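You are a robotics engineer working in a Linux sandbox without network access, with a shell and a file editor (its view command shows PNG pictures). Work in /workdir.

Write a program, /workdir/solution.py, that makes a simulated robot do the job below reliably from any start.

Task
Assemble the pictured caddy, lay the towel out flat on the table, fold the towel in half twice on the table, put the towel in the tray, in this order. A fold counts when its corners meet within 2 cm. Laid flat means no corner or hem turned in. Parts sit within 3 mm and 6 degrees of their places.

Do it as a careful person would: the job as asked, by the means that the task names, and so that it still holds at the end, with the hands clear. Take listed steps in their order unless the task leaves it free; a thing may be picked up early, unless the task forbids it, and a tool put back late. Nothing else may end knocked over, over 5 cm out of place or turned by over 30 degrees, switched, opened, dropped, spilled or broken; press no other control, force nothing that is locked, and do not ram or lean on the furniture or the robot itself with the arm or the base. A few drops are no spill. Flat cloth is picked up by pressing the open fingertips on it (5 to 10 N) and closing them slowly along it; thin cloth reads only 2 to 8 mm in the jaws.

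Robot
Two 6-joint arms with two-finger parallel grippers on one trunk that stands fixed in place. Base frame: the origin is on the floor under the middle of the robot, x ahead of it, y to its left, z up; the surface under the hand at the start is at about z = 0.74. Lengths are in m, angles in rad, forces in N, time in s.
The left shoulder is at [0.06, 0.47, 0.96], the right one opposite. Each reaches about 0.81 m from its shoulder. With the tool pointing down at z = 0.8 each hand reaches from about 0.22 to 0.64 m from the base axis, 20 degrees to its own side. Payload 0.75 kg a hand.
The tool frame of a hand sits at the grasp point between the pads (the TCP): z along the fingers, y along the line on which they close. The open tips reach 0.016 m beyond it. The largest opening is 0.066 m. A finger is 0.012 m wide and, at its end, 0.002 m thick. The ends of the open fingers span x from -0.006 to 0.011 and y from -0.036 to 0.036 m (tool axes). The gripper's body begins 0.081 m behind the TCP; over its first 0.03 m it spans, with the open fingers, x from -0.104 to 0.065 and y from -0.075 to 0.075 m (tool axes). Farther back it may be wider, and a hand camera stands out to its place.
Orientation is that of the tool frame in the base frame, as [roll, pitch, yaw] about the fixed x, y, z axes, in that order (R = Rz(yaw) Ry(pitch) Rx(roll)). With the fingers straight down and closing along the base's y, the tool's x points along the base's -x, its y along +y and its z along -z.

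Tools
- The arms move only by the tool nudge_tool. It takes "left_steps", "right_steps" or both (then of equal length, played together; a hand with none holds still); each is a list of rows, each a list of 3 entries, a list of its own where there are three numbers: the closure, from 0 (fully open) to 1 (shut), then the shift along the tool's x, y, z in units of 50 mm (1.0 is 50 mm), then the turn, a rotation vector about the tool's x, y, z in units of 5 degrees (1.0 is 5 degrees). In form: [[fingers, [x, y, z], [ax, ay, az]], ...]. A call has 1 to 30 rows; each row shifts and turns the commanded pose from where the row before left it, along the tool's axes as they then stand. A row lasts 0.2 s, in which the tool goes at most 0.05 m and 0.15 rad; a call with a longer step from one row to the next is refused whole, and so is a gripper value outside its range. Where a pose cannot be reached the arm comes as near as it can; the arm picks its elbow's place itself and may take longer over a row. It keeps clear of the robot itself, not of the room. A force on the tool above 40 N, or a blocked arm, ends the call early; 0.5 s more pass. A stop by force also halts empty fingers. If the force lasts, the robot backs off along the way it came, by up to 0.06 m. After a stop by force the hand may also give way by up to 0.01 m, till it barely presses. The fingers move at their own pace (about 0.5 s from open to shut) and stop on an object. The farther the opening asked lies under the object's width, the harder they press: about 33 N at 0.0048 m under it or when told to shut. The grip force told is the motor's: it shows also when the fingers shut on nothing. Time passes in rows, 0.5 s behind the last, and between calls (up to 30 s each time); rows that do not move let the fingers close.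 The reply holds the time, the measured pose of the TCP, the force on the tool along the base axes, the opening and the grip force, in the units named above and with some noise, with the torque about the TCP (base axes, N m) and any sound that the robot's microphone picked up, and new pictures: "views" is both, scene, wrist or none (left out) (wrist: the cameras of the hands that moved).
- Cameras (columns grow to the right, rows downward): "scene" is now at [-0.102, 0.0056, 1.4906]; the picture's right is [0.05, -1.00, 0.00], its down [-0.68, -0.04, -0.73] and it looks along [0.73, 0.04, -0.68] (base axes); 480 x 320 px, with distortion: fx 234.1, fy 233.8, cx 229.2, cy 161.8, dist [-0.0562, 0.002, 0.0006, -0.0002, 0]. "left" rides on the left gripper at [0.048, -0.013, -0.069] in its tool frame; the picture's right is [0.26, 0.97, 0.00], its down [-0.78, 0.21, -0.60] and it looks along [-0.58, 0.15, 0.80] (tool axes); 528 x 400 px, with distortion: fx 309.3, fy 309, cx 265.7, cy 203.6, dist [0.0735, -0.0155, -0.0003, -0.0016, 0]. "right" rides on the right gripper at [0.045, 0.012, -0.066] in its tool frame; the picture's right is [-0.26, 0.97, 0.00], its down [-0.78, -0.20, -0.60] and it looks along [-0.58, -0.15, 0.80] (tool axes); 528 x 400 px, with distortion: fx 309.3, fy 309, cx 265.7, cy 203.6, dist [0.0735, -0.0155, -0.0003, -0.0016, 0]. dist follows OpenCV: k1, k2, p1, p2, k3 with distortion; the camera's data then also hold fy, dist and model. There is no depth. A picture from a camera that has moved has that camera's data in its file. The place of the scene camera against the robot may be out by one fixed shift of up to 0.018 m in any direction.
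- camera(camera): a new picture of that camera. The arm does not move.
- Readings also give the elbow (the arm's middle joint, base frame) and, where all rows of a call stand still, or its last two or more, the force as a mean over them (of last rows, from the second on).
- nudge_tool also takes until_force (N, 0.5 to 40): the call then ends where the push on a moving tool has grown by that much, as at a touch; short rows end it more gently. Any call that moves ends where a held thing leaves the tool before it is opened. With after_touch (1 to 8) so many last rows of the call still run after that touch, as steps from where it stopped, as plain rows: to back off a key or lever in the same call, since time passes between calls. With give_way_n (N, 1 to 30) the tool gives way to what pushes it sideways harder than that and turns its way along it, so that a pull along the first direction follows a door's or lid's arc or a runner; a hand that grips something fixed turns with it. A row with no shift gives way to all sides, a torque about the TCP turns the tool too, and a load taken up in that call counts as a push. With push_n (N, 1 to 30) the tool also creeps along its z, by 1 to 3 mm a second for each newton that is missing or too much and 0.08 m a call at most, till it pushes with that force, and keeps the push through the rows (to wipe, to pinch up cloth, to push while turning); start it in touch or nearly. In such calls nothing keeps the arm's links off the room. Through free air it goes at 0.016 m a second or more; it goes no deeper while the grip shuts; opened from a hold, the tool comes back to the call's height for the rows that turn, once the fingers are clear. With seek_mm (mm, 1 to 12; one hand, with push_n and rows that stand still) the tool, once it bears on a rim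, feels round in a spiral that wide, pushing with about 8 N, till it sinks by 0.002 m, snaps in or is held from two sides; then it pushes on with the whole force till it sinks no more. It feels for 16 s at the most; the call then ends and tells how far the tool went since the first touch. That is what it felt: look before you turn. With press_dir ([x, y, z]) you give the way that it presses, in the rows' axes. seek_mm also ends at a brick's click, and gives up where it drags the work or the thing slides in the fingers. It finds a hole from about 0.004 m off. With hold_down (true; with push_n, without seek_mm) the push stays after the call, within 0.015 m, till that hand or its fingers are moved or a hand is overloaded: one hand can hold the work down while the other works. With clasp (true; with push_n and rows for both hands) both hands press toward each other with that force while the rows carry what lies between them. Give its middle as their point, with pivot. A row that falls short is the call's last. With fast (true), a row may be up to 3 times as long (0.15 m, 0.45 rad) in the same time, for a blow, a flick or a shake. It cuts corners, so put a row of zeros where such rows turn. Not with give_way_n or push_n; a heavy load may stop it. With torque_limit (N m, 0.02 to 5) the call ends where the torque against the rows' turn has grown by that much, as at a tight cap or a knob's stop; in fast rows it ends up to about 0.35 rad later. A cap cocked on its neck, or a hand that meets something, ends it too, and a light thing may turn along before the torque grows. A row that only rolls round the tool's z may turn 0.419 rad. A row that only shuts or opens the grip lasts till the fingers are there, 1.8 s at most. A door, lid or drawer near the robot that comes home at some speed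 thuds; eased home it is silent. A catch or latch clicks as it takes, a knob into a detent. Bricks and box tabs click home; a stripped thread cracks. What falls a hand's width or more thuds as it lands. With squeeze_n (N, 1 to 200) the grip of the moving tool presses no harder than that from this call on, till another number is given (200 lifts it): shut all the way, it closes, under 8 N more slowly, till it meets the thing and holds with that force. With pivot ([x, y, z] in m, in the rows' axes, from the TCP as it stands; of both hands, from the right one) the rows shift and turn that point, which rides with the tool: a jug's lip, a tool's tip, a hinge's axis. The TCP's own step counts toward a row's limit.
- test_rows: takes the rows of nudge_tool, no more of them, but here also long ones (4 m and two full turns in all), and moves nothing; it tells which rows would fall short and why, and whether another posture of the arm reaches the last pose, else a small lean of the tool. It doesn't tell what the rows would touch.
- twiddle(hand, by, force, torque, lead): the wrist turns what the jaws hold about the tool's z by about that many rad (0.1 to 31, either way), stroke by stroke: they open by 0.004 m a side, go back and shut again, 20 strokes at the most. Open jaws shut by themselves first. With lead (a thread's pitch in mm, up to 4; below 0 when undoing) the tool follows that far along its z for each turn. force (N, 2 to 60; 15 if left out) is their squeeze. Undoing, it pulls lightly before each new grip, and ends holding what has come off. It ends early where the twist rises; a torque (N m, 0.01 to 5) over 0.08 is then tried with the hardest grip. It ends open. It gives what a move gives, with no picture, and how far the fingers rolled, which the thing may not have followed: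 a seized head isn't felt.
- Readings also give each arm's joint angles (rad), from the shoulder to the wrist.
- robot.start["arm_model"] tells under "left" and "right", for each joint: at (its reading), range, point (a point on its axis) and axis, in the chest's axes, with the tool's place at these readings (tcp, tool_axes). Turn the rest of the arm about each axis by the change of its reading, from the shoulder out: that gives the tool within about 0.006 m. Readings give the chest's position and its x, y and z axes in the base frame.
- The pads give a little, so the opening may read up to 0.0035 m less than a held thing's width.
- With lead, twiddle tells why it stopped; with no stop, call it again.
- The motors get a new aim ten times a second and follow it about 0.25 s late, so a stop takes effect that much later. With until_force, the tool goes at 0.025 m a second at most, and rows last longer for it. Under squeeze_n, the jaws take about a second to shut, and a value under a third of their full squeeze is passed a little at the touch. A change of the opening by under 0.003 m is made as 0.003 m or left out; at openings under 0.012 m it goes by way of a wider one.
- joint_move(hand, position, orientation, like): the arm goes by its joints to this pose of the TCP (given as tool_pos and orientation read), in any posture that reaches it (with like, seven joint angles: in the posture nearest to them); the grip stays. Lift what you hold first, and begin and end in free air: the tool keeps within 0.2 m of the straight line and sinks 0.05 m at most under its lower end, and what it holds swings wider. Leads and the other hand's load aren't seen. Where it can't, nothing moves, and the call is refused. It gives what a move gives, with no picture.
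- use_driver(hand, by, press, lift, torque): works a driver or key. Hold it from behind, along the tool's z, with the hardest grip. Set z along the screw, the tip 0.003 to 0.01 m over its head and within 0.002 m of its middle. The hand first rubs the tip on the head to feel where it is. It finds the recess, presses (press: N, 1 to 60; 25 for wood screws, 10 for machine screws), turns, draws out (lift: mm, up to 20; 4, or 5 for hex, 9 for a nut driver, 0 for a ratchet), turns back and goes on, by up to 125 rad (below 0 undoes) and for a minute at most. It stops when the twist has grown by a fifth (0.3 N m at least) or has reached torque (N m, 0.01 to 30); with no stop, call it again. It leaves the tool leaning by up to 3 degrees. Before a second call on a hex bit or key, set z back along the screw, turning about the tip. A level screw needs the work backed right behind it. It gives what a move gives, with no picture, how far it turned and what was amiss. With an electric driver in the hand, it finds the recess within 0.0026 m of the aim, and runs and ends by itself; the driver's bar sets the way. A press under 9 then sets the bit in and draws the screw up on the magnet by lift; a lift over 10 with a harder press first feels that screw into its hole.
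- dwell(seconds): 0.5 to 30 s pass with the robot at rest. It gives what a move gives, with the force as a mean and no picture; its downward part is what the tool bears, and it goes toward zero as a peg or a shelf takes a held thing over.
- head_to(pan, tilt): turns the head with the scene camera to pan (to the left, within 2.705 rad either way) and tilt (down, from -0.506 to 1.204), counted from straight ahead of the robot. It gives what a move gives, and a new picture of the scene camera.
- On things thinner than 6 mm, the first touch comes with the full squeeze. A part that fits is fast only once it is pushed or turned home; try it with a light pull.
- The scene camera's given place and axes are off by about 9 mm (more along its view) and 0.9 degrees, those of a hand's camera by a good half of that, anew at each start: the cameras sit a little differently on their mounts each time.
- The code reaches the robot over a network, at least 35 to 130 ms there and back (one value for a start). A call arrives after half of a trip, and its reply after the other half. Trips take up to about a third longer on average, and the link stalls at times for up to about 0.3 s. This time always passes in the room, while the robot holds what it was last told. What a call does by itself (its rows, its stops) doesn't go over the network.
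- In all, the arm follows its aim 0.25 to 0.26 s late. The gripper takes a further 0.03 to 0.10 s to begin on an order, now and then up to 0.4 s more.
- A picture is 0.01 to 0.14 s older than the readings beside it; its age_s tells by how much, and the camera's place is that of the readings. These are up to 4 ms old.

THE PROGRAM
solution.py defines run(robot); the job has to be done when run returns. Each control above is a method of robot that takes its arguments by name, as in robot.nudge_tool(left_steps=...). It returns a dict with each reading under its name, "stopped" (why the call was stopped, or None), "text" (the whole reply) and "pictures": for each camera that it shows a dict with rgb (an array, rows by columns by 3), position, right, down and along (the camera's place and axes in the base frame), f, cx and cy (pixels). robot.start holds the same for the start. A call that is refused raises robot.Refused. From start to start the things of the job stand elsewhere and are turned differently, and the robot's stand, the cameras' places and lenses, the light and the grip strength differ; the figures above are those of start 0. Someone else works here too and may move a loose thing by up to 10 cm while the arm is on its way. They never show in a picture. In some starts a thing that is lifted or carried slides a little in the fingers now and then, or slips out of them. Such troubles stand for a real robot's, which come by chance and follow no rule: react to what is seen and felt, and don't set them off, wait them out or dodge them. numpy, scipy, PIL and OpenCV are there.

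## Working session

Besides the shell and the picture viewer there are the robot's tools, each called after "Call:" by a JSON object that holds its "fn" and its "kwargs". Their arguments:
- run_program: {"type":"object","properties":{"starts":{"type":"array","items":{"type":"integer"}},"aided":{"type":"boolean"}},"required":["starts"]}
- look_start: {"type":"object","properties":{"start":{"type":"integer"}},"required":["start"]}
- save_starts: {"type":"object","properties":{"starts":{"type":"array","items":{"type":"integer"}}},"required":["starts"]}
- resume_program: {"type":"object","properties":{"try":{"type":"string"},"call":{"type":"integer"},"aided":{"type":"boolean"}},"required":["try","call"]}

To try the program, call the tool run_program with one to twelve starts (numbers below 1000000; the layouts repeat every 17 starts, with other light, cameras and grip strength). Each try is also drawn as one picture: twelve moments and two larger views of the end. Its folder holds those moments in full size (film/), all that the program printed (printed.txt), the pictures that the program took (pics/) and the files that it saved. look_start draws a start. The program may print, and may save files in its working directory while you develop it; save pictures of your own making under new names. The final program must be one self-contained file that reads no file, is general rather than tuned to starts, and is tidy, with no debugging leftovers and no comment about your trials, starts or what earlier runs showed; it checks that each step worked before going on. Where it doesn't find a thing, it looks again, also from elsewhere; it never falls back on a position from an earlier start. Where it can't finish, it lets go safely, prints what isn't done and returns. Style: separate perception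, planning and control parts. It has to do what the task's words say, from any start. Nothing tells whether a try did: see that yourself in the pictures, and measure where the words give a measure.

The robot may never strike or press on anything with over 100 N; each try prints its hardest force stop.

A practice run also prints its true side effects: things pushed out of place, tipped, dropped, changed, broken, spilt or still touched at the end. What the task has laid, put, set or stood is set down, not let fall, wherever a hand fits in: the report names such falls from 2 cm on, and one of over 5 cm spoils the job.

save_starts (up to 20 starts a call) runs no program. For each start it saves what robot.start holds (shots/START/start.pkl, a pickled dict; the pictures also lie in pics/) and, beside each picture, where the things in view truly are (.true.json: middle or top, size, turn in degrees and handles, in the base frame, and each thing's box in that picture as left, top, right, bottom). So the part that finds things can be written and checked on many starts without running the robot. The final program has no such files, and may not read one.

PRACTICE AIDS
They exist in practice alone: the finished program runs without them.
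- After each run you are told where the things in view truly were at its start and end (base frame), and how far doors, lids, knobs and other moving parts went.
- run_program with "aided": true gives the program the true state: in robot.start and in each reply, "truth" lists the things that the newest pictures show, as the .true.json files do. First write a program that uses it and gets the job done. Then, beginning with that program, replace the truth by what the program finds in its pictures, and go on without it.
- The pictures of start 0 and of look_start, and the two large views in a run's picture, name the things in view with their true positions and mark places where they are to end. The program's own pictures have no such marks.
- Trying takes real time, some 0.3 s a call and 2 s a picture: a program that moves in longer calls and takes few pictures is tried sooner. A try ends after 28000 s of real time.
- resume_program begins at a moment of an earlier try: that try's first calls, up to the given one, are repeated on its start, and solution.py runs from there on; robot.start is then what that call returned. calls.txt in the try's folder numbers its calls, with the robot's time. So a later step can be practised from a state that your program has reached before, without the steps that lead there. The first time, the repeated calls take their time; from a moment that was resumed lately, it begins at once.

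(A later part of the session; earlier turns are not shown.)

```bash
cd /workdir; wc -l src/*; cat src/54_towel*
```

```text
    30 src/00_head.py
   170 src/10_geometry.py
   419 src/20_fit.py
   146 src/22_things.py
   144 src/23_parts.py
   261 src/24_cloth.py
   170 src/30_planning.py
    22 src/32_lane.py
   148 src/34_grasps.py
   253 src/40_control.py
   144 src/42_cloth.py
    91 src/50_task.py
   267 src/52_caddy.py
   540 src/54_towel.py
    27 src/60_run.py
  2832 total
# ======================================================================================
# The task: the towel
# ======================================================================================

ATTEMPTS = 5   # the most times that the towel is laid flat
ROUNDS = 30    # and the most moves that are spent on it each time
CREEP = 1.09   # how much farther than the cloth the fingers go that slide it
FLAP = 0.024   # how much of two edges stands up between the fingers
HANG = 0.31    # how far the towel hangs down from a long hem
TIP_BITES = (SMALL_BITE, WIDE_BITE, WIDE_BITE, PLEAT)  # in the order in which they are tried
HEM_BITES = (WIDE_BITE, WIDE_BITE, SMALL_BITE, PLEAT)

# The yaws of the left and the right hand on a hem, by the way that their cameras face. A hand is
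# slimmer on its camera's side: it can lean farther that way, and come nearer to the other hand.
OUTWARD, RIGHTWARD = (-np.pi / 2, np.pi / 2), (np.pi / 2, np.pi / 2)


def apart(span, facing):
    """How far each hand leans away from the other if their fingers are this near to each other."""
    lean = float(np.clip(10 * (0.195 - span), 0, 0.55))
    return lean * (facing == OUTWARD), lean


class TowelHands:
    """The ways in which the two hands look at the towel, take it, carry it and let it go."""

    def __init__(self, place):
        self.place, self.rig = place, place.rig
        self.arms = self.left, self.right = place.rig.left, place.rig.right
        self.lane = Lane(place.near_edge, place.left_edge, place.tray)
        self.facing = OUTWARD

    @property
    def span(self):
        return length(self.left.tips - self.right.tips)

    def outline(self):
        return Outline([self.rig.look()], self.lane.chart, self.place)

    def survey(self):
        """Takes the arms out of the way and looks at the towel and the tray."""
        self.place.rest(*self.arms)
        view = self.rig.look()
        self.place.follow_tray(view)
        self.lane = Lane(self.place.near_edge, self.place.left_edge, self.place.tray)
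        return Outline([view], self.lane.chart, self.place)

    def close_up(self, view, place):
        return Outline([view], Chart(place - 0.12, place + 0.12, 0.001), self.place)

    def look_closely(self, poses):
        """Outlines that some hands see from just behind their poses."""
        motions = [arm.plan().swing(backed_off(arm.model, tool, 0.12), 0.25, opening=OPENING) for arm, tool in poses.items()]
        return [self.close_up(view, fingertips(tool)) for view, tool in zip(self.rig.play(*motions, look=True), poses.values())]

    def look_down(self, arm, places):
        """Close views of some places on the table."""
        views = []
        for place in places:
            joints = viewing(arm.model, arm.camera.pose(), point(place, TABLE), arm.joints)
            views += self.rig.play(arm.plan().swing(joints, 0.25, opening=OPENING), look=True)
        return views

    def edge_pinch(self, arm, outline, inner, inward, swerve, bite, **limits):
        """The pose for a bite at the cloth's edge, on a line through a place on the cloth that heads into it."""
        options = []
        for cost, way in swerves(inward, swerve):
            fingers = outline.border(inner, way) + np.outer([bite.outer, bite.outer + bite.opening], heading(way)[:2])
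            if self.place.bare(fingers, 0.018).all():
                options.append((cost, fingers.mean(0), way))
        return pinch_pose(arm.model, options, TABLE + 0.0007, bite.tilt, bite.sweep, **limits)

    def tip_pinch(self, arm, tip, outline, bite=SMALL_BITE):
        return self.edge_pinch(arm, outline, tip.inside(0.024), tip.inward, 1.5, bite)

    def take_tip(self, arm, tip, outline):
        """Pinches up a tip of the towel."""
        for bite in TIP_BITES:
            outline, = self.look_closely({arm: self.tip_pinch(arm, tip, outline)})
            tip = outline.tip_toward(tip.inward + np.pi, tip.place, 0.05)
            pinch(self.rig, {arm: self.tip_pinch(arm, tip, outline, bite)}, bite)
            if arm.holds:
                return
        raise Failure("a tip of the towel could not be pinched up")

    def side_pinch(self, arm, outline, corners, bite, far=False):
        """The pose for a bite at this arm's end of the near or far side, between its left and its right corner."""
        index, yaw = self.arms.index(arm), bearing(corners[0] - corners[1]) - np.pi / 2
        inner = corners[index] + 0.017 * heading(yaw + np.pi * far)[:2] + bite.insets[index] * unit(corners[1 - index] - corners[index])
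        lean = apart(length(corners[0] - corners[1]) - sum(bite.insets) + 0.008, self.facing)[index]
        return self.edge_pinch(arm, outline, inner, yaw + np.pi * far, 0.6, bite, like=yaw + self.facing[index], least_lean=lean or -0.75)

    def slide_corner(self, arm, corner):
        """Slides the near corner that an arm cannot take toward a place where it can."""
        ahead, across = self.lane.local(corner)
        widest, inward = (self.lane.width - 0.035, -0.035) if arm is self.left else (max(across - 0.03, 0.0), 0.035)
        shift = np.clip([np.clip(ahead, 0.045, 0.07) - ahead, np.clip(across, 0.0, widest) - across], -0.07, 0.07)
        path = [self.lane.at(*([ahead + 0.035, across + inward] + share * shift), 0.003) for share in np.linspace(0, 1, 5)]
        drag(self.rig, {self.left: path}, {self.left: pointing_down(-0.6)})

    def near_side(self, outline, bite):
        """The near corners of the towel, once both can be taken, and the outline that shows them."""
        for _ in range(4):
            corners = Hem(outline, self.lane.yaw).corners
            awkward = [(arm, corner) for arm, corner in zip(self.arms, corners)
                       if self.lane.local(corner)[0] < 0.014 or not feasible(self.side_pinch, arm, outline, corners, bite)]
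            if not awkward:
                return corners, outline
            self.slide_corner(*awkward[0])
            outline = self.survey()
        raise Failure("the towel's near side did not come within reach")

    def take_near_side(self, outline, bites, facing=OUTWARD):
        self.facing = facing
        return self.take_side(*self.near_side(outline, bites[0]), bites)

    def take_side(self, corners, outline, bites, far=False):
        """Pinches up a side of the towel at both its corners, trying the bites in turn. Returns how
        far the corners lay apart, and how far their middle lay to the left of the hands'."""
        outlines, yaw = dict.fromkeys(self.arms, outline), bearing(corners[0] - corners[1]) - np.pi / 2
        corners, outward = corners.copy(), yaw if far else yaw + np.pi
        for bite in bites:
            arms = [arm for arm in self.arms if not arm.holds]
            outlines.update(zip(arms, self.look_closely({arm: self.side_pinch(arm, outlines[arm], corners, bite, far) for arm in arms})))
            for index in map(self.arms.index, arms):
                corners[index] = outlines[self.arms[index]].corner(corners[index], outward, yaw + np.pi * (0.5 - index))
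            pinch(self.rig, {arm: self.side_pinch(arm, outlines[arm], corners, bite, far) for arm in arms}, bite)
            missed = [arm for arm in arms if arm.width < bite.thinnest or bite.sweep and left_out(arm.look(), self.place)]
            if not missed:
                side = corners[0] - corners[1]
                return length(side), (corners.mean(0) - (self.left.tips + self.right.tips)[:2] / 2) @ unit(side)
            smooth_out(self.rig, missed, heading(outward)) if any(arm.holds for arm in missed) else release(self.rig, missed)
        raise Failure("a side of the towel could not be pinched up")

    def along(self, stations, middle, span):
        """Places for both hands at stations (ahead, height) of the lane."""
        return [[self.lane.at(ahead, middle + side * span / 2, height) for side in (1, -1)] for ahead, height in stations]

    def landing(self, pair):
        """The rotations with which the hands set a side down on a pair of places, with level fingertips."""
        yaws, rotations = bearing(pair[0] - pair[1]) - np.pi / 2 + np.array(self.facing), {}
        for arm, place, yaw, lean in zip(self.arms, pair, yaws, apart(length(pair[0] - pair[1]), self.facing)):
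            ways = [(cost, place, way) for cost, way in swerves(yaw + np.pi / 2, 0.7)]
            rotations[arm] = pinch_pose(arm.model, ways, place[2], like=yaw, least_lean=lean or -0.75)[:3, :3]
        return rotations

    def carry_both(self, pairs, speed=0.15, given=None, **options):
        """Carries a side of the towel through pairs of places for the left and the right hand. The
        hands' rotations at some of them may be given, by their index."""
        routes, rotations = dict(zip(self.arms, zip(*pairs))), {}
        for arm, facing, lean in zip(self.arms, self.facing, apart(self.span, self.facing)):
            yaws = [bearing(a - b) - np.pi / 2 + facing for a, b in pairs]
            rotations[arm] = [pointing_down(yaw, lean, yaw) for yaw in yaws]
            for index, both in (given or {}).items():
                rotations[arm][index] = both[arm]
        return carry(self.rig, routes, speed, rotations, **options)

    def set_down(self, pairs, speed, outward):
        """Carries a side of the towel down to the last pair of places and leaves it there."""
        self.carry_both(pairs, speed, {-1: self.landing(pairs[-1])})
        smooth_out(self.rig, self.arms, outward)

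    def leaning(self, pair):
        """The rotations with which the hands reach a pair of places."""
        yaw = bearing(pair[0] - pair[1]) - np.pi / 2
        return {arm: arm.model.tool(arm.plan().reach(place, pointing_down(yaw + facing)))[:3, :3]
                for arm, place, facing in zip(self.arms, pair, self.facing)}

    def farthest(self, across, height):
        """How far ahead in the lane the right hand gets."""
        rotation = pointing_down(self.lane.yaw + np.pi / 2)
        for ahead in np.arange(0.34, 0.1, -0.005):
            joints = reaching(self.right.model, self.lane.at(ahead, across, height), rotation)
            if joints is not None and stretch(joints) < 0.593:
                return ahead
        return 0.1

    def hang(self, taut):
        """Lifts the towel by the hem that is held. Unless that was taut when it was taken, the hands
        part till it is. Returns the span at which to carry it."""
        span = self.span - 0.003 if taut else min(self.span, 0.38)
        above = self.along([(0.12, HANG + 0.04)], TOWEL_LENGTH / 2, span)[0]
        lifted = [point(arm.tips + 0.3 * (place - arm.tips), TABLE + 0.16) for arm, place in zip(self.arms, above)]
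        self.carry_both([lifted, above], 0.2)
        widest = self.lane.at(0.12, TOWEL_LENGTH / 2 - span / 2 + TOWEL_LENGTH - 0.03, HANG + 0.04)
        for _ in range(0 if taut else 3):
            with contextlib.suppress(Stopped):
                carry(self.rig, {self.left: [widest]}, 0.025, {self.left: [self.left.tool[:3, :3]]}, until_force=12)
            if self.left.read("ft_force")[1] < -5 or length(self.left.tips - widest) < 0.01:
                break
        return max(span, self.span - 0.006)

    def lay_down(self, arm):
        """Trails what hangs from one hand onto the lane, so that its tail lies near the robot."""
        stations = ((0.07, 0.2, 0.47), (0.36, 0.26, 0.03)) if arm is self.left else ((0.06, 0.03, 0.55), (0.08, 0.09, 0.05))
        carry(self.rig, {arm: [point(arm.tips, TABLE + stations[0][2])] + [self.lane.at(*station) for station in stations]})
        release(self.rig, [arm], OPENING)

    def withdraw(self, arms):
        """Opens some hands where they are and takes them away."""
        for arm in arms:
            with contextlib.suppress(Failure):
                release(self.rig, [arm], OPENING)
        with contextlib.suppress(Failure):
            self.place.rest(*arms)

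    def let_go(self):
        """Lowers whatever the hands hold onto the free table and takes them away."""
        aloft = [arm for arm in self.arms if arm.holds and arm.tips[2] > TABLE + 0.05]
        self.withdraw([arm for arm in self.arms if arm not in aloft and (arm.opening < OPENING or arm.tips[2] < TABLE + 0.1)])
        with contextlib.suppress(Failure):
            if len(aloft) == 2:
                self.carry_both(self.along([(0.08, 0.36), (0.2, 0.04)], min(self.span / 2 + 0.02, 0.22), min(self.span, 0.4)))
            elif aloft:
                self.lay_down(aloft[0])
        self.withdraw([arm for arm in aloft if arm.opening < OPENING])


class Spreading(TowelHands):
    """Takes the towel from a heap to lying flat, with a long hem near the robot."""

    def fetch(self, outline):
        """Pinches the towel up wherever a hand gets at it, and lays it down in the lane."""
        places = outline.chart.xy[shrunk(outline.mask, 9)][::20]
        places = places[self.place.bare(places, 0.04) | self.place.in_tray(places, 0.04)]
        for arm in self.arms:
            for place in sorted(places, key=lambda place: length(place - arm.model.shoulder[:2, 3]))[:12]:
                ways = [(0, place, way) for way in (0, np.pi / 2)]
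                if feasible(pinch_pose, arm.model, ways, level := TABLE + 0.001 + 0.004 * self.place.in_tray(place)):
                    tool = pinch_pose(arm.model, ways, level)
                    self.rig.play(arm.plan().goto(shifted(tool, 0.04 * UP)))
                    pinch(self.rig, {arm: tool}, PLEAT)
                    return self.lay_down(arm)
        raise Failure("the towel is out of reach")

    def free_corner(self, outline):
        """The tip that looks most like a corner of the towel, and the outline that shows it. If
        the towel is spread out, its near corners are the ones to trust."""
        middle, views = point(outline.contour.mean(0), TABLE), [self.rig.look()]
        with contextlib.suppress(Failure):
            views += self.place.survey(self.left, [middle], middle + [-0.1, -0.05, 0.36], middle + [0.03, 0.08, 0.42], 2)
        outline, spread = Outline(views, self.lane.chart, self.place), outline.area > 0.55 * TOWEL_LENGTH * TOWEL_WIDTH
        tips = sorted(outline.tips(0.04, 2.6), key=lambda tip: abs(tip.angle - np.pi / 2) + 150 * tip.roughness
                      - 15 * length(tip.place - middle[:2]) + 6 * spread * tip.place[0])
        for tip in tips:
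            if feasible(self.tip_pinch, self.left, tip, outline):
                return tip, outline
        raise Failure("the towel shows no tip to take it by")

    def trail(self, start, run):
        """Hangs the towel from the left hand and trails it over the table from a place. Returns its
< truncated lines 269-315 >
...lf.lane.local(outline.tip_toward(self.lane.yaw + np.pi).place)[0]
        if lack > 0.01:
            self.carry_both(self.along([(far, height + 1.3 * lack), (far, height)], middle, span))
            outline = self.outline()
        return outline

    def upper_peak(self, outline):
        """Of the peaks of the doubled towel, the one that no cloth lies on."""
        hands = self.lane.local((self.left.tips + self.right.tips) / 2)
        sharp = outline.tips(0.07, 2.2)
        blunt = [tip for tip in outline.tips(0.14, 2.3) if all(length(tip.place - other.place) > 0.07 for other in sharp)]
        peaks = [tip for tip in sharp + blunt if np.cos(tip.inward - self.lane.yaw) > 0.4
                 and self.lane.local(tip.place)[0] < hands[0] - 0.07 and abs(self.lane.local(tip.place)[1] - hands[1]) < 0.21]
        peaks = sorted(sorted(peaks, key=lambda tip: tip.place[0])[:2], key=lambda tip: -tip.place[1])
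        if not peaks:
            raise Failure("the towel did not open along its diagonal")
        return peaks[0 if len(peaks) == 1 or uppermost_peak(outline, *peaks) else 1]

    def take_long_hem(self):
        """From the diagonal to a long hem: the hand that is nearer to the upper peak lets go and takes that."""
        self.facing = OUTWARD
        self.carry_both([[self.lane.at(0.2, 0.33, 0.4), self.lane.at(0.06, -0.01, 0.26)]], 0.2)
        middle = np.clip(0.25 - self.lane.frame[1, 3], 0.15, 0.2)
        for shift in (0.0, 0.04):
            outline = self.lay_diagonal(middle - shift)
            hem = Hem(outline, self.lane.yaw)
            if hem.length > 0.42 and self.lane.local(hem.corners.mean(0))[0] < 0.13:
                return
            peak = self.upper_peak(outline)
            arm = min(self.arms, key=lambda arm: length(arm.tips[:2] - peak.place))
            if feasible(self.tip_pinch, arm, peak, outline):
                ahead, across = self.lane.local(arm.tips)
                carry(self.rig, {arm: [self.lane.at(ahead - 0.04, np.clip(across, 0.0, 0.41), 0.03)]})
                release(self.rig, [arm])
                return self.take_tip(arm, peak, outline)
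        raise Failure("the towel's upper peak did not come within reach")

    def turn_hem_in(self, span):
        """Lays the hanging towel down so that its free hem lies near the robot."""
        middle = TOWEL_LENGTH / 2
        far = min(0.26, self.farthest(middle - span / 2, 0.05))
        self.carry_both(self.along([(0.04, HANG + 0.06)], middle, span), 0.2)
        self.carry_both(self.along([(0.05, HANG + 0.01), (0.13, 0.25), (far, 0.14), (far, 0.05)], middle, span))
        release(self.rig, self.arms)

    def fling_flat(self, span):
        """Swings the hanging towel out, lands its free hem far away and draws it flat toward the robot."""
        middle, height = TOWEL_LENGTH / 2, HANG + 0.03
        end = min(0.325, *(self.farthest(middle - span / 2, height + rise) for rise in (0.03, -0.17)))
        stroke = self.along([(end - 0.23, height), (end - 0.13, height)] + [(end, height + rise) for rise in (0, 0.03, -0.05, -0.17)], middle, span)
        leaning = {0: self.leaning(stroke[1])}
        self.carry_both(stroke[:1], 0.12, leaning)
        self.carry_both(stroke, given=leaning, rows=(4, 1, 1, 1, 1, 1), fast=True)
        self.set_down(self.along([(0.095, 0.035), (0.07, 0.005)], middle, span), 0.17, -heading(self.lane.yaw))

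    def lay_flat(self, anew=False):
        """Works on the towel till it lies flat; returns its outline. A fling smooths all but the hem
        that is held, so a faulty near hem is first turned away from the robot."""
        moves, mishaps = [], 0
        for _ in range(ROUNDS):
            try:
                outline = self.survey()
                if outline.area > 0.9 * TOWEL_LENGTH * TOWEL_WIDTH and Sheet(outline).flat:
                    return outline
                hem = Hem(outline, self.lane.yaw)
                spread = outline.area > (0.33 if hem.neat else 0.45) * TOWEL_LENGTH * TOWEL_WIDTH and 0.36 < hem.length < 0.51
                stuck = moves.count("turn") >= (2 if hem.length < 0.43 else 3) and not hem.neat or len(moves) == 7
                if mishaps % 4 == 3 or self.place.in_tray(outline.contour).mean() > 0.3:
                    self.fetch(outline)
                elif anew or not spread or mishaps > 1 or stuck:
                    anew, moves = False, []
                    self.take_diagonal(*self.free_corner(outline))
                    self.take_long_hem()
                    self.turn_hem_in(self.hang(False))
                else:
                    moves.append("fling" if hem.neat and moves[-2:] != ["fling"] * 2 else "turn")
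                    self.take_near_side(outline, HEM_BITES)
                    (self.fling_flat if moves[-1] == "fling" else self.turn_hem_in)(self.hang(hem.neat))
                mishaps = 0
            except Failure as failure:
                report(failure)
                self.let_go()
                mishaps += 1
        raise Failure("the towel could not be laid flat")


class Folding(TowelHands):
    """Folds the flat towel twice and puts it in the tray."""

    def holds_on(self, corners, shift, span, depth):
        """Places for both hands, so far ahead of a side, that bring the corners which they hold onto its corners."""
        across = unit(corners[0] - corners[1])
        return corners.mean(0) + np.outer([span / 2 - shift, -span / 2 - shift], across) + depth * np.array([across[1], -across[0]])

    def fold_sheet(self, sheet):
        """Lifts the towel by its near hem, trails half of it onto the table and lays the other half
        back on that. This way the hem comes to lie just as it was taken."""
        _, shift = self.take_near_side(sheet.outline, [PLEAT] * 3)
        middle, span, depth = TOWEL_LENGTH / 2, self.hang(True), PLEAT.outer + PLEAT.opening
        hang = TOWEL_WIDTH - depth
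        self.carry_both(self.along([(0.01, hang + 0.04)], middle, span), 0.2)
        self.carry_both(self.along([(0.02, hang + 0.005), (0.1, hang - 0.055), (0.235, hang - 0.16)], middle, span))
        outline = self.outline()
        corners = np.array([outline.corner(corner, self.lane.yaw + np.pi, self.lane.yaw + side * np.pi / 2)
                            for corner, side in zip(Hem(outline, self.lane.yaw).corners, (1, -1))])
        pairs = [[point(place, TABLE + height) for place in self.holds_on(corners, shift, span, depth + ahead)]
                 for ahead, height in ((0.065, 0.09), (0.01, 0.045), (-0.008, 0.022), (0.0, 0.006))]
        self.carry_both(pairs, 0.1, dict.fromkeys((-2, -1), self.landing(pairs[-1])))
        unpinch(self.rig, self.arms, -heading(self.lane.yaw), PLEAT.opening)

    def fold_strip(self, sheet):
        """Lays the near end on the far one. Lifting the near end first draws the far one to where
        the right hand reaches it."""
        width, shift = self.take_near_side(sheet.outline, [TWO_EDGES] * 3, RIGHTWARD)
        half, middle, span = TOWEL_LENGTH / 2, self.lane.local((self.left.tips + self.right.tips) / 2)[1], self.span - 0.002
        far = min(0.035 + half, self.farthest(middle - span / 2 + 0.01, 0.007))
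        hands, lift = far - half - 0.02, 1.4 * half - FLAP
        self.carry_both(self.along([(hands, 0.4 * lift)], middle, span))
        for _ in range(4):
            self.carry_both(self.along([(hands, lift), (hands, half - 0.04), (far - 0.12, 0.075)], middle, span))
            views = self.carry_both(self.along([(far - 0.085, 0.04)], middle, span), 0.12, look=True)
            guesses = np.array(self.along([(far, 0)], middle + shift, width)[0])[:, :2]
            if pairs := self.fold_end(views, guesses, shift, span):
                return self.set_down(pairs, 0.1, unit(np.cross(pairs[-1][0] - pairs[-1][1], UP)))
            lift, middle = lift + 0.02, max(middle - 0.015, width / 2 - 0.015)
        raise Failure("the towel's far end did not come within reach")

    def fold_end(self, views, guesses, shift, span):
        """The last pairs of places of a fold, from what the hands see ahead of them; None if they are not within reach."""
        outlines = []
        for view, arm in zip(views, self.arms):
            with contextlib.suppress(Failure):
                outlines.append(Outline([view], Chart(arm.tips + [0.025, -0.16, 0], arm.tips + [0.17, 0.16, 0], 0.001), self.place))
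        with contextlib.suppress(Failure):
            corners = far_corners(outlines, guesses, self.lane.yaw)
            *pairs, wiped = [[point(place, TABLE + height) for place in self.holds_on(corners, shift, span, ahead - FLAP)]
                             for ahead, height in ((-0.025, 0.03), (0.0, 0.01), (0.6 * WIPE, 0.01))]
            if self.landing(pairs[-1]) and self.landing(wiped):
                return pairs
        return None

    def turn_round(self, sheet, spots, goal, angle, rotations):
        """Turns the towel on the table by an angle, with the hands pressed on two spots of it, counted
        from its middle along and across its longer sides. The right hand goes straight to its goal."""
        start = point(sheet.corners.mean(0), TABLE) + rot_z(sheet.axis) @ point(spots[1], 0)
        shares = np.linspace(0, 1, 6 + round(12 * abs(angle)))
        rights = [start + share * (goal - start) + 0.004 * UP for share in shares]
        levers = [rot_z(sheet.axis + share * angle) @ point(np.subtract(*spots), 0) for share in shares]
        drag(self.rig, {self.left: np.add(rights, levers), self.right: rights}, dict(zip(self.arms, rotations)))

    def turn_strip(self, sheet):
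        """Turns the once folded towel lengthwise. It ends as far ahead as the left hand can take
        its far end, and as far left as the right hand can fold it."""
        border = next((across for across in np.arange(0.16, 0.0, -0.01) if self.farthest(across + 0.04, 0.007) > 0.255), 0.0)
        spots, rotation = ([0.155, 0.025], [-0.19, -0.035]), pointing_down(-0.6)
        for _ in range(3):
            angle = CREEP * (self.lane.yaw - sheet.axis)
            for ahead in np.arange(0.09, 0.04, -0.005):
                goal = self.lane.at(ahead, border + 0.047)
                joints = reaching(self.left.model, goal + rot_z(sheet.axis + angle) @ point(np.subtract(*spots), 0), rotation)
                if joints is not None and stretch(joints) < 0.59:
                    break
            self.turn_round(sheet, spots, goal, angle, (rotation, pointing_down(1.3)))
            sheet = Sheet(self.survey())
            near = np.array([self.lane.local(corner) for corner in sheet.corners[:2]])
            if sheet.outline.area < 0.42 * TOWEL_LENGTH * TOWEL_WIDTH:
                raise Failure("the folded towel has crumpled")
            if abs(sheet.axis - self.lane.yaw) < 0.11 and near[:, 0].min() > 0.016 and abs(near[1, 1] - border) < 0.03:
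                break
        return sheet

    def move_tray(self, goal):
        """Slides the tray to a place. The right hand grips its left wall in line with its middle."""
        for _ in range(2):
            tray, shift = self.place.tray, goal - self.place.tray.place
            if length(shift) < 0.02:
                return
            along = np.clip(0.12 * np.tan(tray.yaw + np.pi / 2 - bearing(shift)), -0.09, 0.09)
            wall, rotation = apply(tray.pose(), [along, TRAY_SIZE[1] / 2 - 0.0015, 0.016]), pointing_down(tray.yaw)
            self.rig.play(self.right.plan().swing(self.right.plan().reach(wall + 0.05 * UP, rotation), 0.25, opening=0.026).carry(wall, 4, rotation))
            self.rig.grip([self.right], 0.0, 2)
            with contextlib.suppress(Failure):
                carry(self.rig, {self.right: [self.right.tips + shift]}, 0.06, {self.right: [rotation]})
            release(self.rig, [self.right], 0.018)
            self.survey()

    def over_tray(self, stations, span):
        """Places for both hands at stations (ahead, height) of the tray."""
        return [apply(self.place.tray.pose(), [[ahead, 0.008 + side * span / 2, height] for side in (1, -1)]) for ahead, height in stations]

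    def handy_place(self):
        """The nearest place for the tray at which the left hand can lay the towel in it."""
        self.facing, tray = OUTWARD, self.place.tray.place
        pair, spare = self.over_tray([(0.075, 0.012)], 0.112)[0], max(self.lane.local(tray)[0] - TRAY_SIZE[0] / 2 - 0.015, 0)
        shifts = [np.array([-min(0.6 * step, spare), step, 0]) for step in np.arange(0, 0.22, 0.01)]
        return tray + next((shift for shift in shifts if feasible(self.landing, pair + shift)), shifts[-1])

    def put_in_tray(self, sheet):
        """Lifts the folded towel by its open far end and trails it into the tray."""
        self.facing = OUTWARD
        self.take_side(sheet.corners[[3, 2]], sheet.outline, [THICK_PLEAT] * 3, far=True)
        span, hang = self.span - 0.002, TOWEL_LENGTH / 2 - THICK_PLEAT.outer - THICK_PLEAT.opening
        ahead, middle = self.lane.local((self.left.tips + self.right.tips) / 2)
        self.carry_both(self.along([(ahead - 0.015, 0.07), (ahead - 0.09, hang + 0.06)], middle, span), 0.1)
        self.carry_both(self.over_tray([(-0.12, hang + 0.06)], span), 0.1)
        pairs = self.over_tray([(-0.11, hang + 0.015), (-0.04, hang - 0.045), (0.055, 0.04), (0.045, 0.014)], span)
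        self.carry_both(pairs, 0.1, dict.fromkeys((-2, -1), self.landing(pairs[-1])))
        unpinch(self.rig, self.arms, self.place.tray.pose()[:3, 0], THICK_PLEAT.opening)

    def advance(self, sheet, step, size):
        """Makes a step till the towel lies with a new size, as long as it keeps its old one otherwise."""
        for _ in range(3):
            try:
                step(sheet)
            except Failure as failure:
                report(failure)
                self.let_go()
            before, sheet = sheet, Sheet(self.survey())
            if sheet.measures(*size):
                return sheet
            if not sheet.measures(*before.sides[:2]):
                break
        raise Failure("the towel does not lie as it should")

    def fold_twice(self, outline):
        """Returns the sheet of the folded towel."""
        long, short = TOWEL_LENGTH, TOWEL_WIDTH / 2
        sheet = self.turn_strip(self.advance(Sheet(outline), self.fold_sheet, (long, short)))
        return self.advance(sheet, self.fold_strip, (short, long / 2))

    def stow(self, sheet):
        """Puts the folded towel in the tray, which is slid nearer for that if need be, and back again."""
        home = self.place.tray.place
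        try:
            self.move_tray(self.handy_place())
            self.put_in_tray(sheet)
        except Failure as failure:
            report(failure)
            self.let_go()
        self.survey()
        self.move_tray(home)
        if not self.place.in_tray(self.survey().contour, -0.005).all():
            raise Failure("the towel does not lie in the tray")
```

```bash
cd /workdir; cat src/42_cloth* src/60_run*; cat dev/exp/y1.py; cat dev/tw.py
```

```text
# ======================================================================================
# Control: handling cloth
# ======================================================================================

PINCH_FORCE = 7.0
WIPE = 0.025            # how far the fingers wipe over an edge that they let go of
FRICTION_READING = 4.5  # what the joints' friction adds to the reading of a downward push

# How a pinch at an edge is made: the opening, how far the outer finger stands on the cloth, the tilt that
# lowers that finger, the way that the hand goes as it shuts, the least that the jaws then read, and how
# far from the left and the right end of a side the hands take it.
Bite = collections.namedtuple("Bite", "opening outer tilt sweep thinnest insets")
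SMALL_BITE = Bite(0.03, -0.006, 0.08, 0.0, 0.001, (0.03, 0.03))
WIDE_BITE = Bite(0.038, -0.006, 0.06, 0.0, 0.001, (0.03, 0.03))
PLEAT = Bite(0.04, 0.018, 0.0, 0.0, 0.001, (0.035, 0.035))
TWO_EDGES = Bite(0.032, -0.006, 0.1, 0.02, 0.0019, (0.028, 0.015))
THICK_PLEAT = Bite(0.056, 0.018, 0.0, 0.0, 0.004, (0.028, 0.025))


def bear(rig, motions, force):
    """Ends the motions of some arms with each bearing on what it stands on with a force."""
    motions = [motion.wait(1, press=force + 3).wait(1) for motion in motions]
    for _ in range(4):
        rig.play(*motions)
        readings = {motion.arm: motion.arm.read("mean force") for motion in motions}
        missing = {arm: force + FRICTION_READING - push[2] for arm, push in readings.items() if length(push) < 20}
        motions = [arm.plan().wait(1, press=arm.press + 0.7 * lack).wait(1) for arm, lack in missing.items() if lack > 1.5]
        if not motions:
            return


def press_down(rig, poses, opening, force=PINCH_FORCE):
    """Sets the fingers of some arms down at their poses."""
    bear(rig, [arm.plan().line(shifted(tool, 0.025 * UP), opening=opening).line(shifted(tool, 0.002 * UP), 0.04)
               for arm, tool in poses.items()], force)


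def sweeping(arm, tool, opening, press):
    """A motion that shuts the fingers of a tilted hand so that the higher one stays where it presses
    on the cloth, while the lower one sweeps over the table and turns the edge up against it."""
    side, tilt = np.sign(tool[2, 1]), abs(tool[2, 1])
    arm.opening = width = arm.width
    start, motion = arm.tool, arm.plan().wait(1, press=press)
    pivot, axis = apply(start, [0, side * width / 2, FINGER_TIP]), unit(np.cross(side * tool[:3, 1], UP))
    rotation = start[:3, :3]
    for gap in np.linspace(width, 0, int(width / 0.004) + 2)[1:]:
        more = tilt * opening * (1 / max(gap, opening / SCOOP) - 1 / max(width, opening / SCOOP))
        steeper, same = (pose(each, pivot - each @ [0, side * gap / 2, FINGER_TIP]) for each in (turn(more * axis) @ start[:3, :3], rotation))
        motion.line(reached := steeper if usable(arm.model, steeper) else same, rows=1, opening=gap)
        rotation = reached[:3, :3]
    return motion


def pinch(rig, poses, bite):
    """Presses the open fingers of some arms down astride an edge of the cloth, shuts them slowly
    and eases off. Cloth that slides on the fingers meanwhile ends a call, which is then taken up again."""
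    opening, sweep = bite.opening, bite.sweep
    press_down(rig, poses, opening)
    presses = {arm: arm.press for arm in poses}
    for _ in range(4 if sweep else 0):
        with contextlib.suppress(Stopped):
            if sweeps := [sweeping(arm, tool, opening, presses[arm]) for arm, tool in poses.items() if arm.width > 0.012]:
                rig.play(*sweeps)
            break
    rig.grip(list(poses), 0.0, 1 if sweep else 4)
    lifted = {arm: shifted(arm.tool, 0.012 * UP) for arm in poses}
    for _ in range(2):
        with contextlib.suppress(Stopped):
            return rig.play(*[arm.plan().wait(1, press=0).line(tool, 0.06) for arm, tool in lifted.items()])


def carry(rig, routes, speed=0.15, rotations=None, rows=None, **options):
    """Takes the fingertips of some arms through their routes' places, in step. `rotations` lists
    for an arm the tool's rotation at each place, and `rows` the length of each leg. Fails if cloth
    is lost on the way."""
    motions, holding = [arm.plan() for arm in routes], [arm for arm in routes if arm.holds]
    for leg, places in enumerate(zip(*routes.values())):
        wanted = [rotations[arm][leg] if rotations else pointing_down(upright_yaw(arm.tool)) for arm in routes]
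        seconds = max(max(length(place - fingertips(motion.tool)) / speed, motion.turn_to(place, rotation) / 0.7)
                      for motion, place, rotation in zip(motions, places, wanted))
        for motion, place, rotation in zip(motions, places, wanted):
            motion.carry(place, rows[leg] if rows else int(seconds / ROW_TIME) + 1, rotation)
    views = rig.play(*motions, **options)
    if not all(arm.holds for arm in holding):
        raise Failure("the towel slipped out of the fingers")
    return views


def release(rig, arms, opening=0.03):
    """Opens the fingers and draws them up."""
    rig.grip(arms, opening, 1)
    shift_hands(rig, arms, 0.06 * UP)


def shift_hands(rig, arms, shift, speed=0.15):
    carry(rig, {arm: [arm.tips + shift] for arm in arms}, speed, {arm: [arm.tool[:3, :3]] for arm in arms})


def wiping(arm, way):
    """A motion that wipes by some way just above what the fingers stand on, and leaves it."""
    end, rotation = arm.tips + way + 0.002 * UP, arm.tool[:3, :3]
    return arm.plan().carry(end, 3, rotation).wait(2).carry(end + 0.05 * UP, 2, rotation)


def smooth_out(rig, arms, outward):
    """Lets go of an edge so that the fingers lay down what has stood up between them."""
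    rig.grip(arms, 0.012 + max(arm.width for arm in arms), 1)
    motions = [next((wiping(arm, way * outward) for way in (WIPE, 0.018, 0.01) if feasible(wiping, arm, way * outward)),
                    arm.plan().carry(arm.tips + 0.05 * UP, 2, arm.tool[:3, :3])) for arm in arms]
    with contextlib.suppress(Stopped):
        rig.play(*motions)
    rig.grip(arms, OPENING, 1)


def unpinch(rig, arms, outward, opening):
    """Undoes the pleats that some hands hold: they bear on them, and each outer finger draws its foot away."""
    with contextlib.suppress(Stopped):
        bear(rig, [arm.plan() for arm in arms], 3.0)
        motions = []
        for arm in arms:
            arm.opening, way = arm.width, arm.tool[:3, 1] * np.sign(arm.tool[:3, 1] @ outward)
            motions.append(arm.plan().shift(way * (opening - arm.width) / 2, rows=7, opening=opening).wait(1).wait(1, press=0))
        rig.play(*motions)
    release(rig, arms, opening)
    rig.grip(arms, OPENING, 1)


def drag(rig, paths, rotations):
    """Slides cloth over what it lies on, with the shut fingers of some arms pressed on it.
    The paths list a place for each row."""
    starts = {arm: arm.model.tool(arm.plan().reach(path[0], rotations[arm])) for arm, path in paths.items()}
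    rig.play(*[arm.plan().goto(shifted(tool, 0.05 * UP), opening=0.0) for arm, tool in starts.items()])
    press_down(rig, starts, 0.0, 4.0)
    motions = []
    for arm, path in paths.items():
        motion, sunk = arm.plan(), arm.tips[2] - path[0][2]
        for place in path[1:]:
            joints = reaching(arm.model, place + sunk * UP, rotations[arm], motion.steps[-1][0])
            motion.add([motion.steps[-1][0] if joints is None else joints])
        motions.append(motion.wait(1, press=0))
    with contextlib.suppress(Stopped):
        rig.play(*motions)
    release(rig, list(paths), 0.0)
    rig.grip(list(paths), OPENING, 1)
# ======================================================================================
# The whole job
# ======================================================================================

def put_towel_away(place):
    """Lays the towel flat, folds it and puts it in the tray; starts over if it comes undone."""
    spreading, folding = Spreading(place), Folding(place)
    for attempt in range(ATTEMPTS):
        outline = spreading.lay_flat(anew=attempt > 0)
        try:
            return folding.stow(folding.fold_twice(outline))
        except Failure as failure:
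            report(failure)
            folding.let_go()
    raise Failure("the towel could not be folded and put in the tray")


def run(robot):
    place = Workplace(Rig(robot))
    try:
        place.calibrate()
        Assembly(place).assemble()
        put_towel_away(place)
    except Failure as failure:
        print("not done:", failure)
    else:
        print("done")
def closeups(s,arm,places,tag):
    try:
        for p in places: s.look_down(arm,[p]); note('  closeup #',W.rig.robot.n,tag)
    except Failure as e: note('no closeup',e)
    W.rest(arm)
def inward(sh,idx,by=.03): return [sh.corners[i]+by*1.4*unit(sh.corners.mean(0)-sh.corners[i]) for i in idx]
@guarded
def run(robot):
    rig,w=setup(robot); note('began',time.strftime('%H:%M:%S')); F=Folding(w); LIMIT[1]=540
    sheet=Sheet(F.survey()); F.fold_sheet(sheet); sheet=Sheet(F.survey()); spread('DONE fold_sheet'); closeups(F,F.left,inward(sheet,(0,1)),'fold_sheet')
    if max(v[1] for v in pairs().values())>30 or len(pairs())<2: return
    sheet=F.turn_strip(sheet); F.fold_strip(sheet); sheet=Sheet(F.survey()); spread('DONE fold_strip'); closeups(F,F.left,inward(sheet,(3,)),'fold_strip')
    F.move_tray(F.handy_place()); F.put_in_tray(sheet); F.survey(); spread('TRAY'); note('  local',mm(apply(inverse(W.tray.pose()),truec())))
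    closeups(F,F.right,[W.tray.place,truec().mean(0)],'tray')
def truec(): return apply(W.toMine,W.rig.robot.truth['towel']['own_corners']) if 'towel' in W.rig.robot.truth else np.zeros((4,3))
def _pinched(r,rig,poses,bite):
    rig.look(); c=truec()
    for a,T in poses.items():
        a.look(); d=c-a.tips; k=np.linalg.norm(d,axis=1).argmin()
        note('  pinch #',rig.robot.n,a.side[0],mm(bite[:2]),'at',mm(fingertips(T)[:2]),'ax',round(np.degrees(bearing(T[:3,1]))),'lean',round(np.degrees(np.arccos(min(1,-T[2,2])))),'w',a.width,'c',k,mm(d[k]),[mm(x) for j,x in enumerate(d) if j!=k and length(x)<.06])
after(globals(),'pinch',_pinched)
after(Sheet,'__init__',lambda r,s,o:o.area>.03 and s.flaw<.035 and note('  sheet',mm(s.sides),'yaw',round(np.degrees(s.yaw)),'flaw',mm(s.flaw),'blunt',mm([t.bluntness for t in s.tips]),'ang',[round(np.degrees(t.angle)) for t in s.tips],'area',round(o.area/TOWEL_LENGTH/TOWEL_WIDTH,2)))
after(Hem,'__init__',lambda r,s,o,y:s.length>.3 and note('  hem',mm(s.length),'wav',mm(s.waviness),[round(np.degrees(t.angle)) for t in s.tips],s.neat,'area',round(o.area/TOWEL_LENGTH/TOWEL_WIDTH,2)))
after(globals(),'uppermost_peak',lambda r,*a:note('  left peak on top #',W.rig.robot.n,r))
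after(TowelHands,'survey',lambda r,s:corners(W,'survey',False))
after(Spreading,'trail',lambda r,s,*a:(corners(W,'trail',False),r and note('  tail',mm(s.lane.local(r[0].place)),'dist',mm(length(r[0].place-s.left.tips[:2])),'angle',round(np.degrees(r[0].angle)))))
after(Spreading,'lay_diagonal',lambda r,s,m:corners(W,'diagonal',False))
after(Spreading,'upper_peak',lambda r,s,o:note('  peak',mm(r.place),round(np.degrees(r.angle))))
after(Spreading,'free_corner',lambda r,s,o:note('  free',mm(r[0].place),round(np.degrees(r[0].angle)),round(r[0].roughness*1000,1)))
def report(f): note('RETRY #',W.rig.robot.n,f,'<-',' '.join(x.name for x in traceback.extract_tb(f.__traceback__) if x.name!='new'))
after(Spreading,'fling_flat',lambda r,s,x:note('MOVE fling',mm(x)))
after(Spreading,'turn_hem_in',lambda r,s,x:note('MOVE turn',mm(x)))
_so=smooth_out
def smooth_out(rig,arms,out):
    corners(W,'  before wipe'); note('   tips',[mm(a.tips-[0,0,TABLE]) for a in arms]); _so(rig,arms,out)
def spread(tag):
    c=truec(); D=np.linalg.norm(c[:,None]-c[None],axis=2); note(tag,'#',W.rig.robot.n,'t',round(W.rig.reading['t']),pairs(),W.rig.robot.truth.get('towel',{}).get('lies_open'))
after(TowelHands,'slide_corner',lambda r,s,a,c:note('MOVE slide',a.side,mm(s.lane.local(c))))
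after(Spreading,'fetch',lambda r,s,o:note('MOVE fetch'))
after(TowelHands,'hang',lambda r,s,t:note('  hang',mm([r,s.span]),s.left.read('ft_force').round().tolist()))
after(globals(),'far_corners',lambda r,o,g,y:note('  far #',W.rig.robot.n,mm(r),'guess',mm(g),'true',mm(truec()[:,:2])))
after(globals(),'left_out',lambda r,v,t:note('  left_out #',W.rig.robot.n,r))
after(Folding,'turn_strip',lambda r,s,sh:r and (spread('DONE turn_strip'),note('  strip',mm([s.lane.local(c) for c in r.corners]))))
after(Folding,'turn_round',lambda r,s,*a:note('MOVE drag',round(np.degrees(a[3]))))
after(Workplace,'follow_tray',lambda r,s,v:(s.tray is not getattr(s,'old',s.tray) and note('TRAY MOVED',s.tray.place,s.old.place),setattr(s,'old',s.tray)))
after(Folding,'advance',lambda r,s,sh,step,size:spread('DONE '+step.__name__))
def pairs():
    c=truec(); return {f'{i}{j}':mm([length(c[i,:2]-c[j,:2]),length(c[i]-c[j])]) for i in range(4) for j in range(i) if length(c[i]-c[j])<.12}
def pairs():
    c=truec(); return {f'{i}{j}':mm([length(c[i,:2]-c[j,:2]),length(c[i]-c[j])]) for i in range(4) for j in range(i) if length(c[i]-c[j])<.12}
after(Folding,'move_tray',lambda r,s,g:note('  tray at',mm(s.place.tray.place),round(s.place.tray.yaw,2),'goal',mm(g)))
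_up=unpinch
def unpinch(rig,arms,out,op):
    corners(W,'  before unpinch'); [a.look() for a in arms]; note('   tips',[mm(a.tips-[0,0,TABLE]) for a in arms],[a.width for a in arms]); _up(rig,arms,out,op); corners(W,'  after unpinch')
after(Folding,'holds_on',lambda r,s,c,sh,sp,d:getattr(s,'seen',None) is not c and (setattr(s,'seen',c),note('  aim at',mm(c),'true',mm(truec()[:,:2]),'shift',mm(sh))))
```

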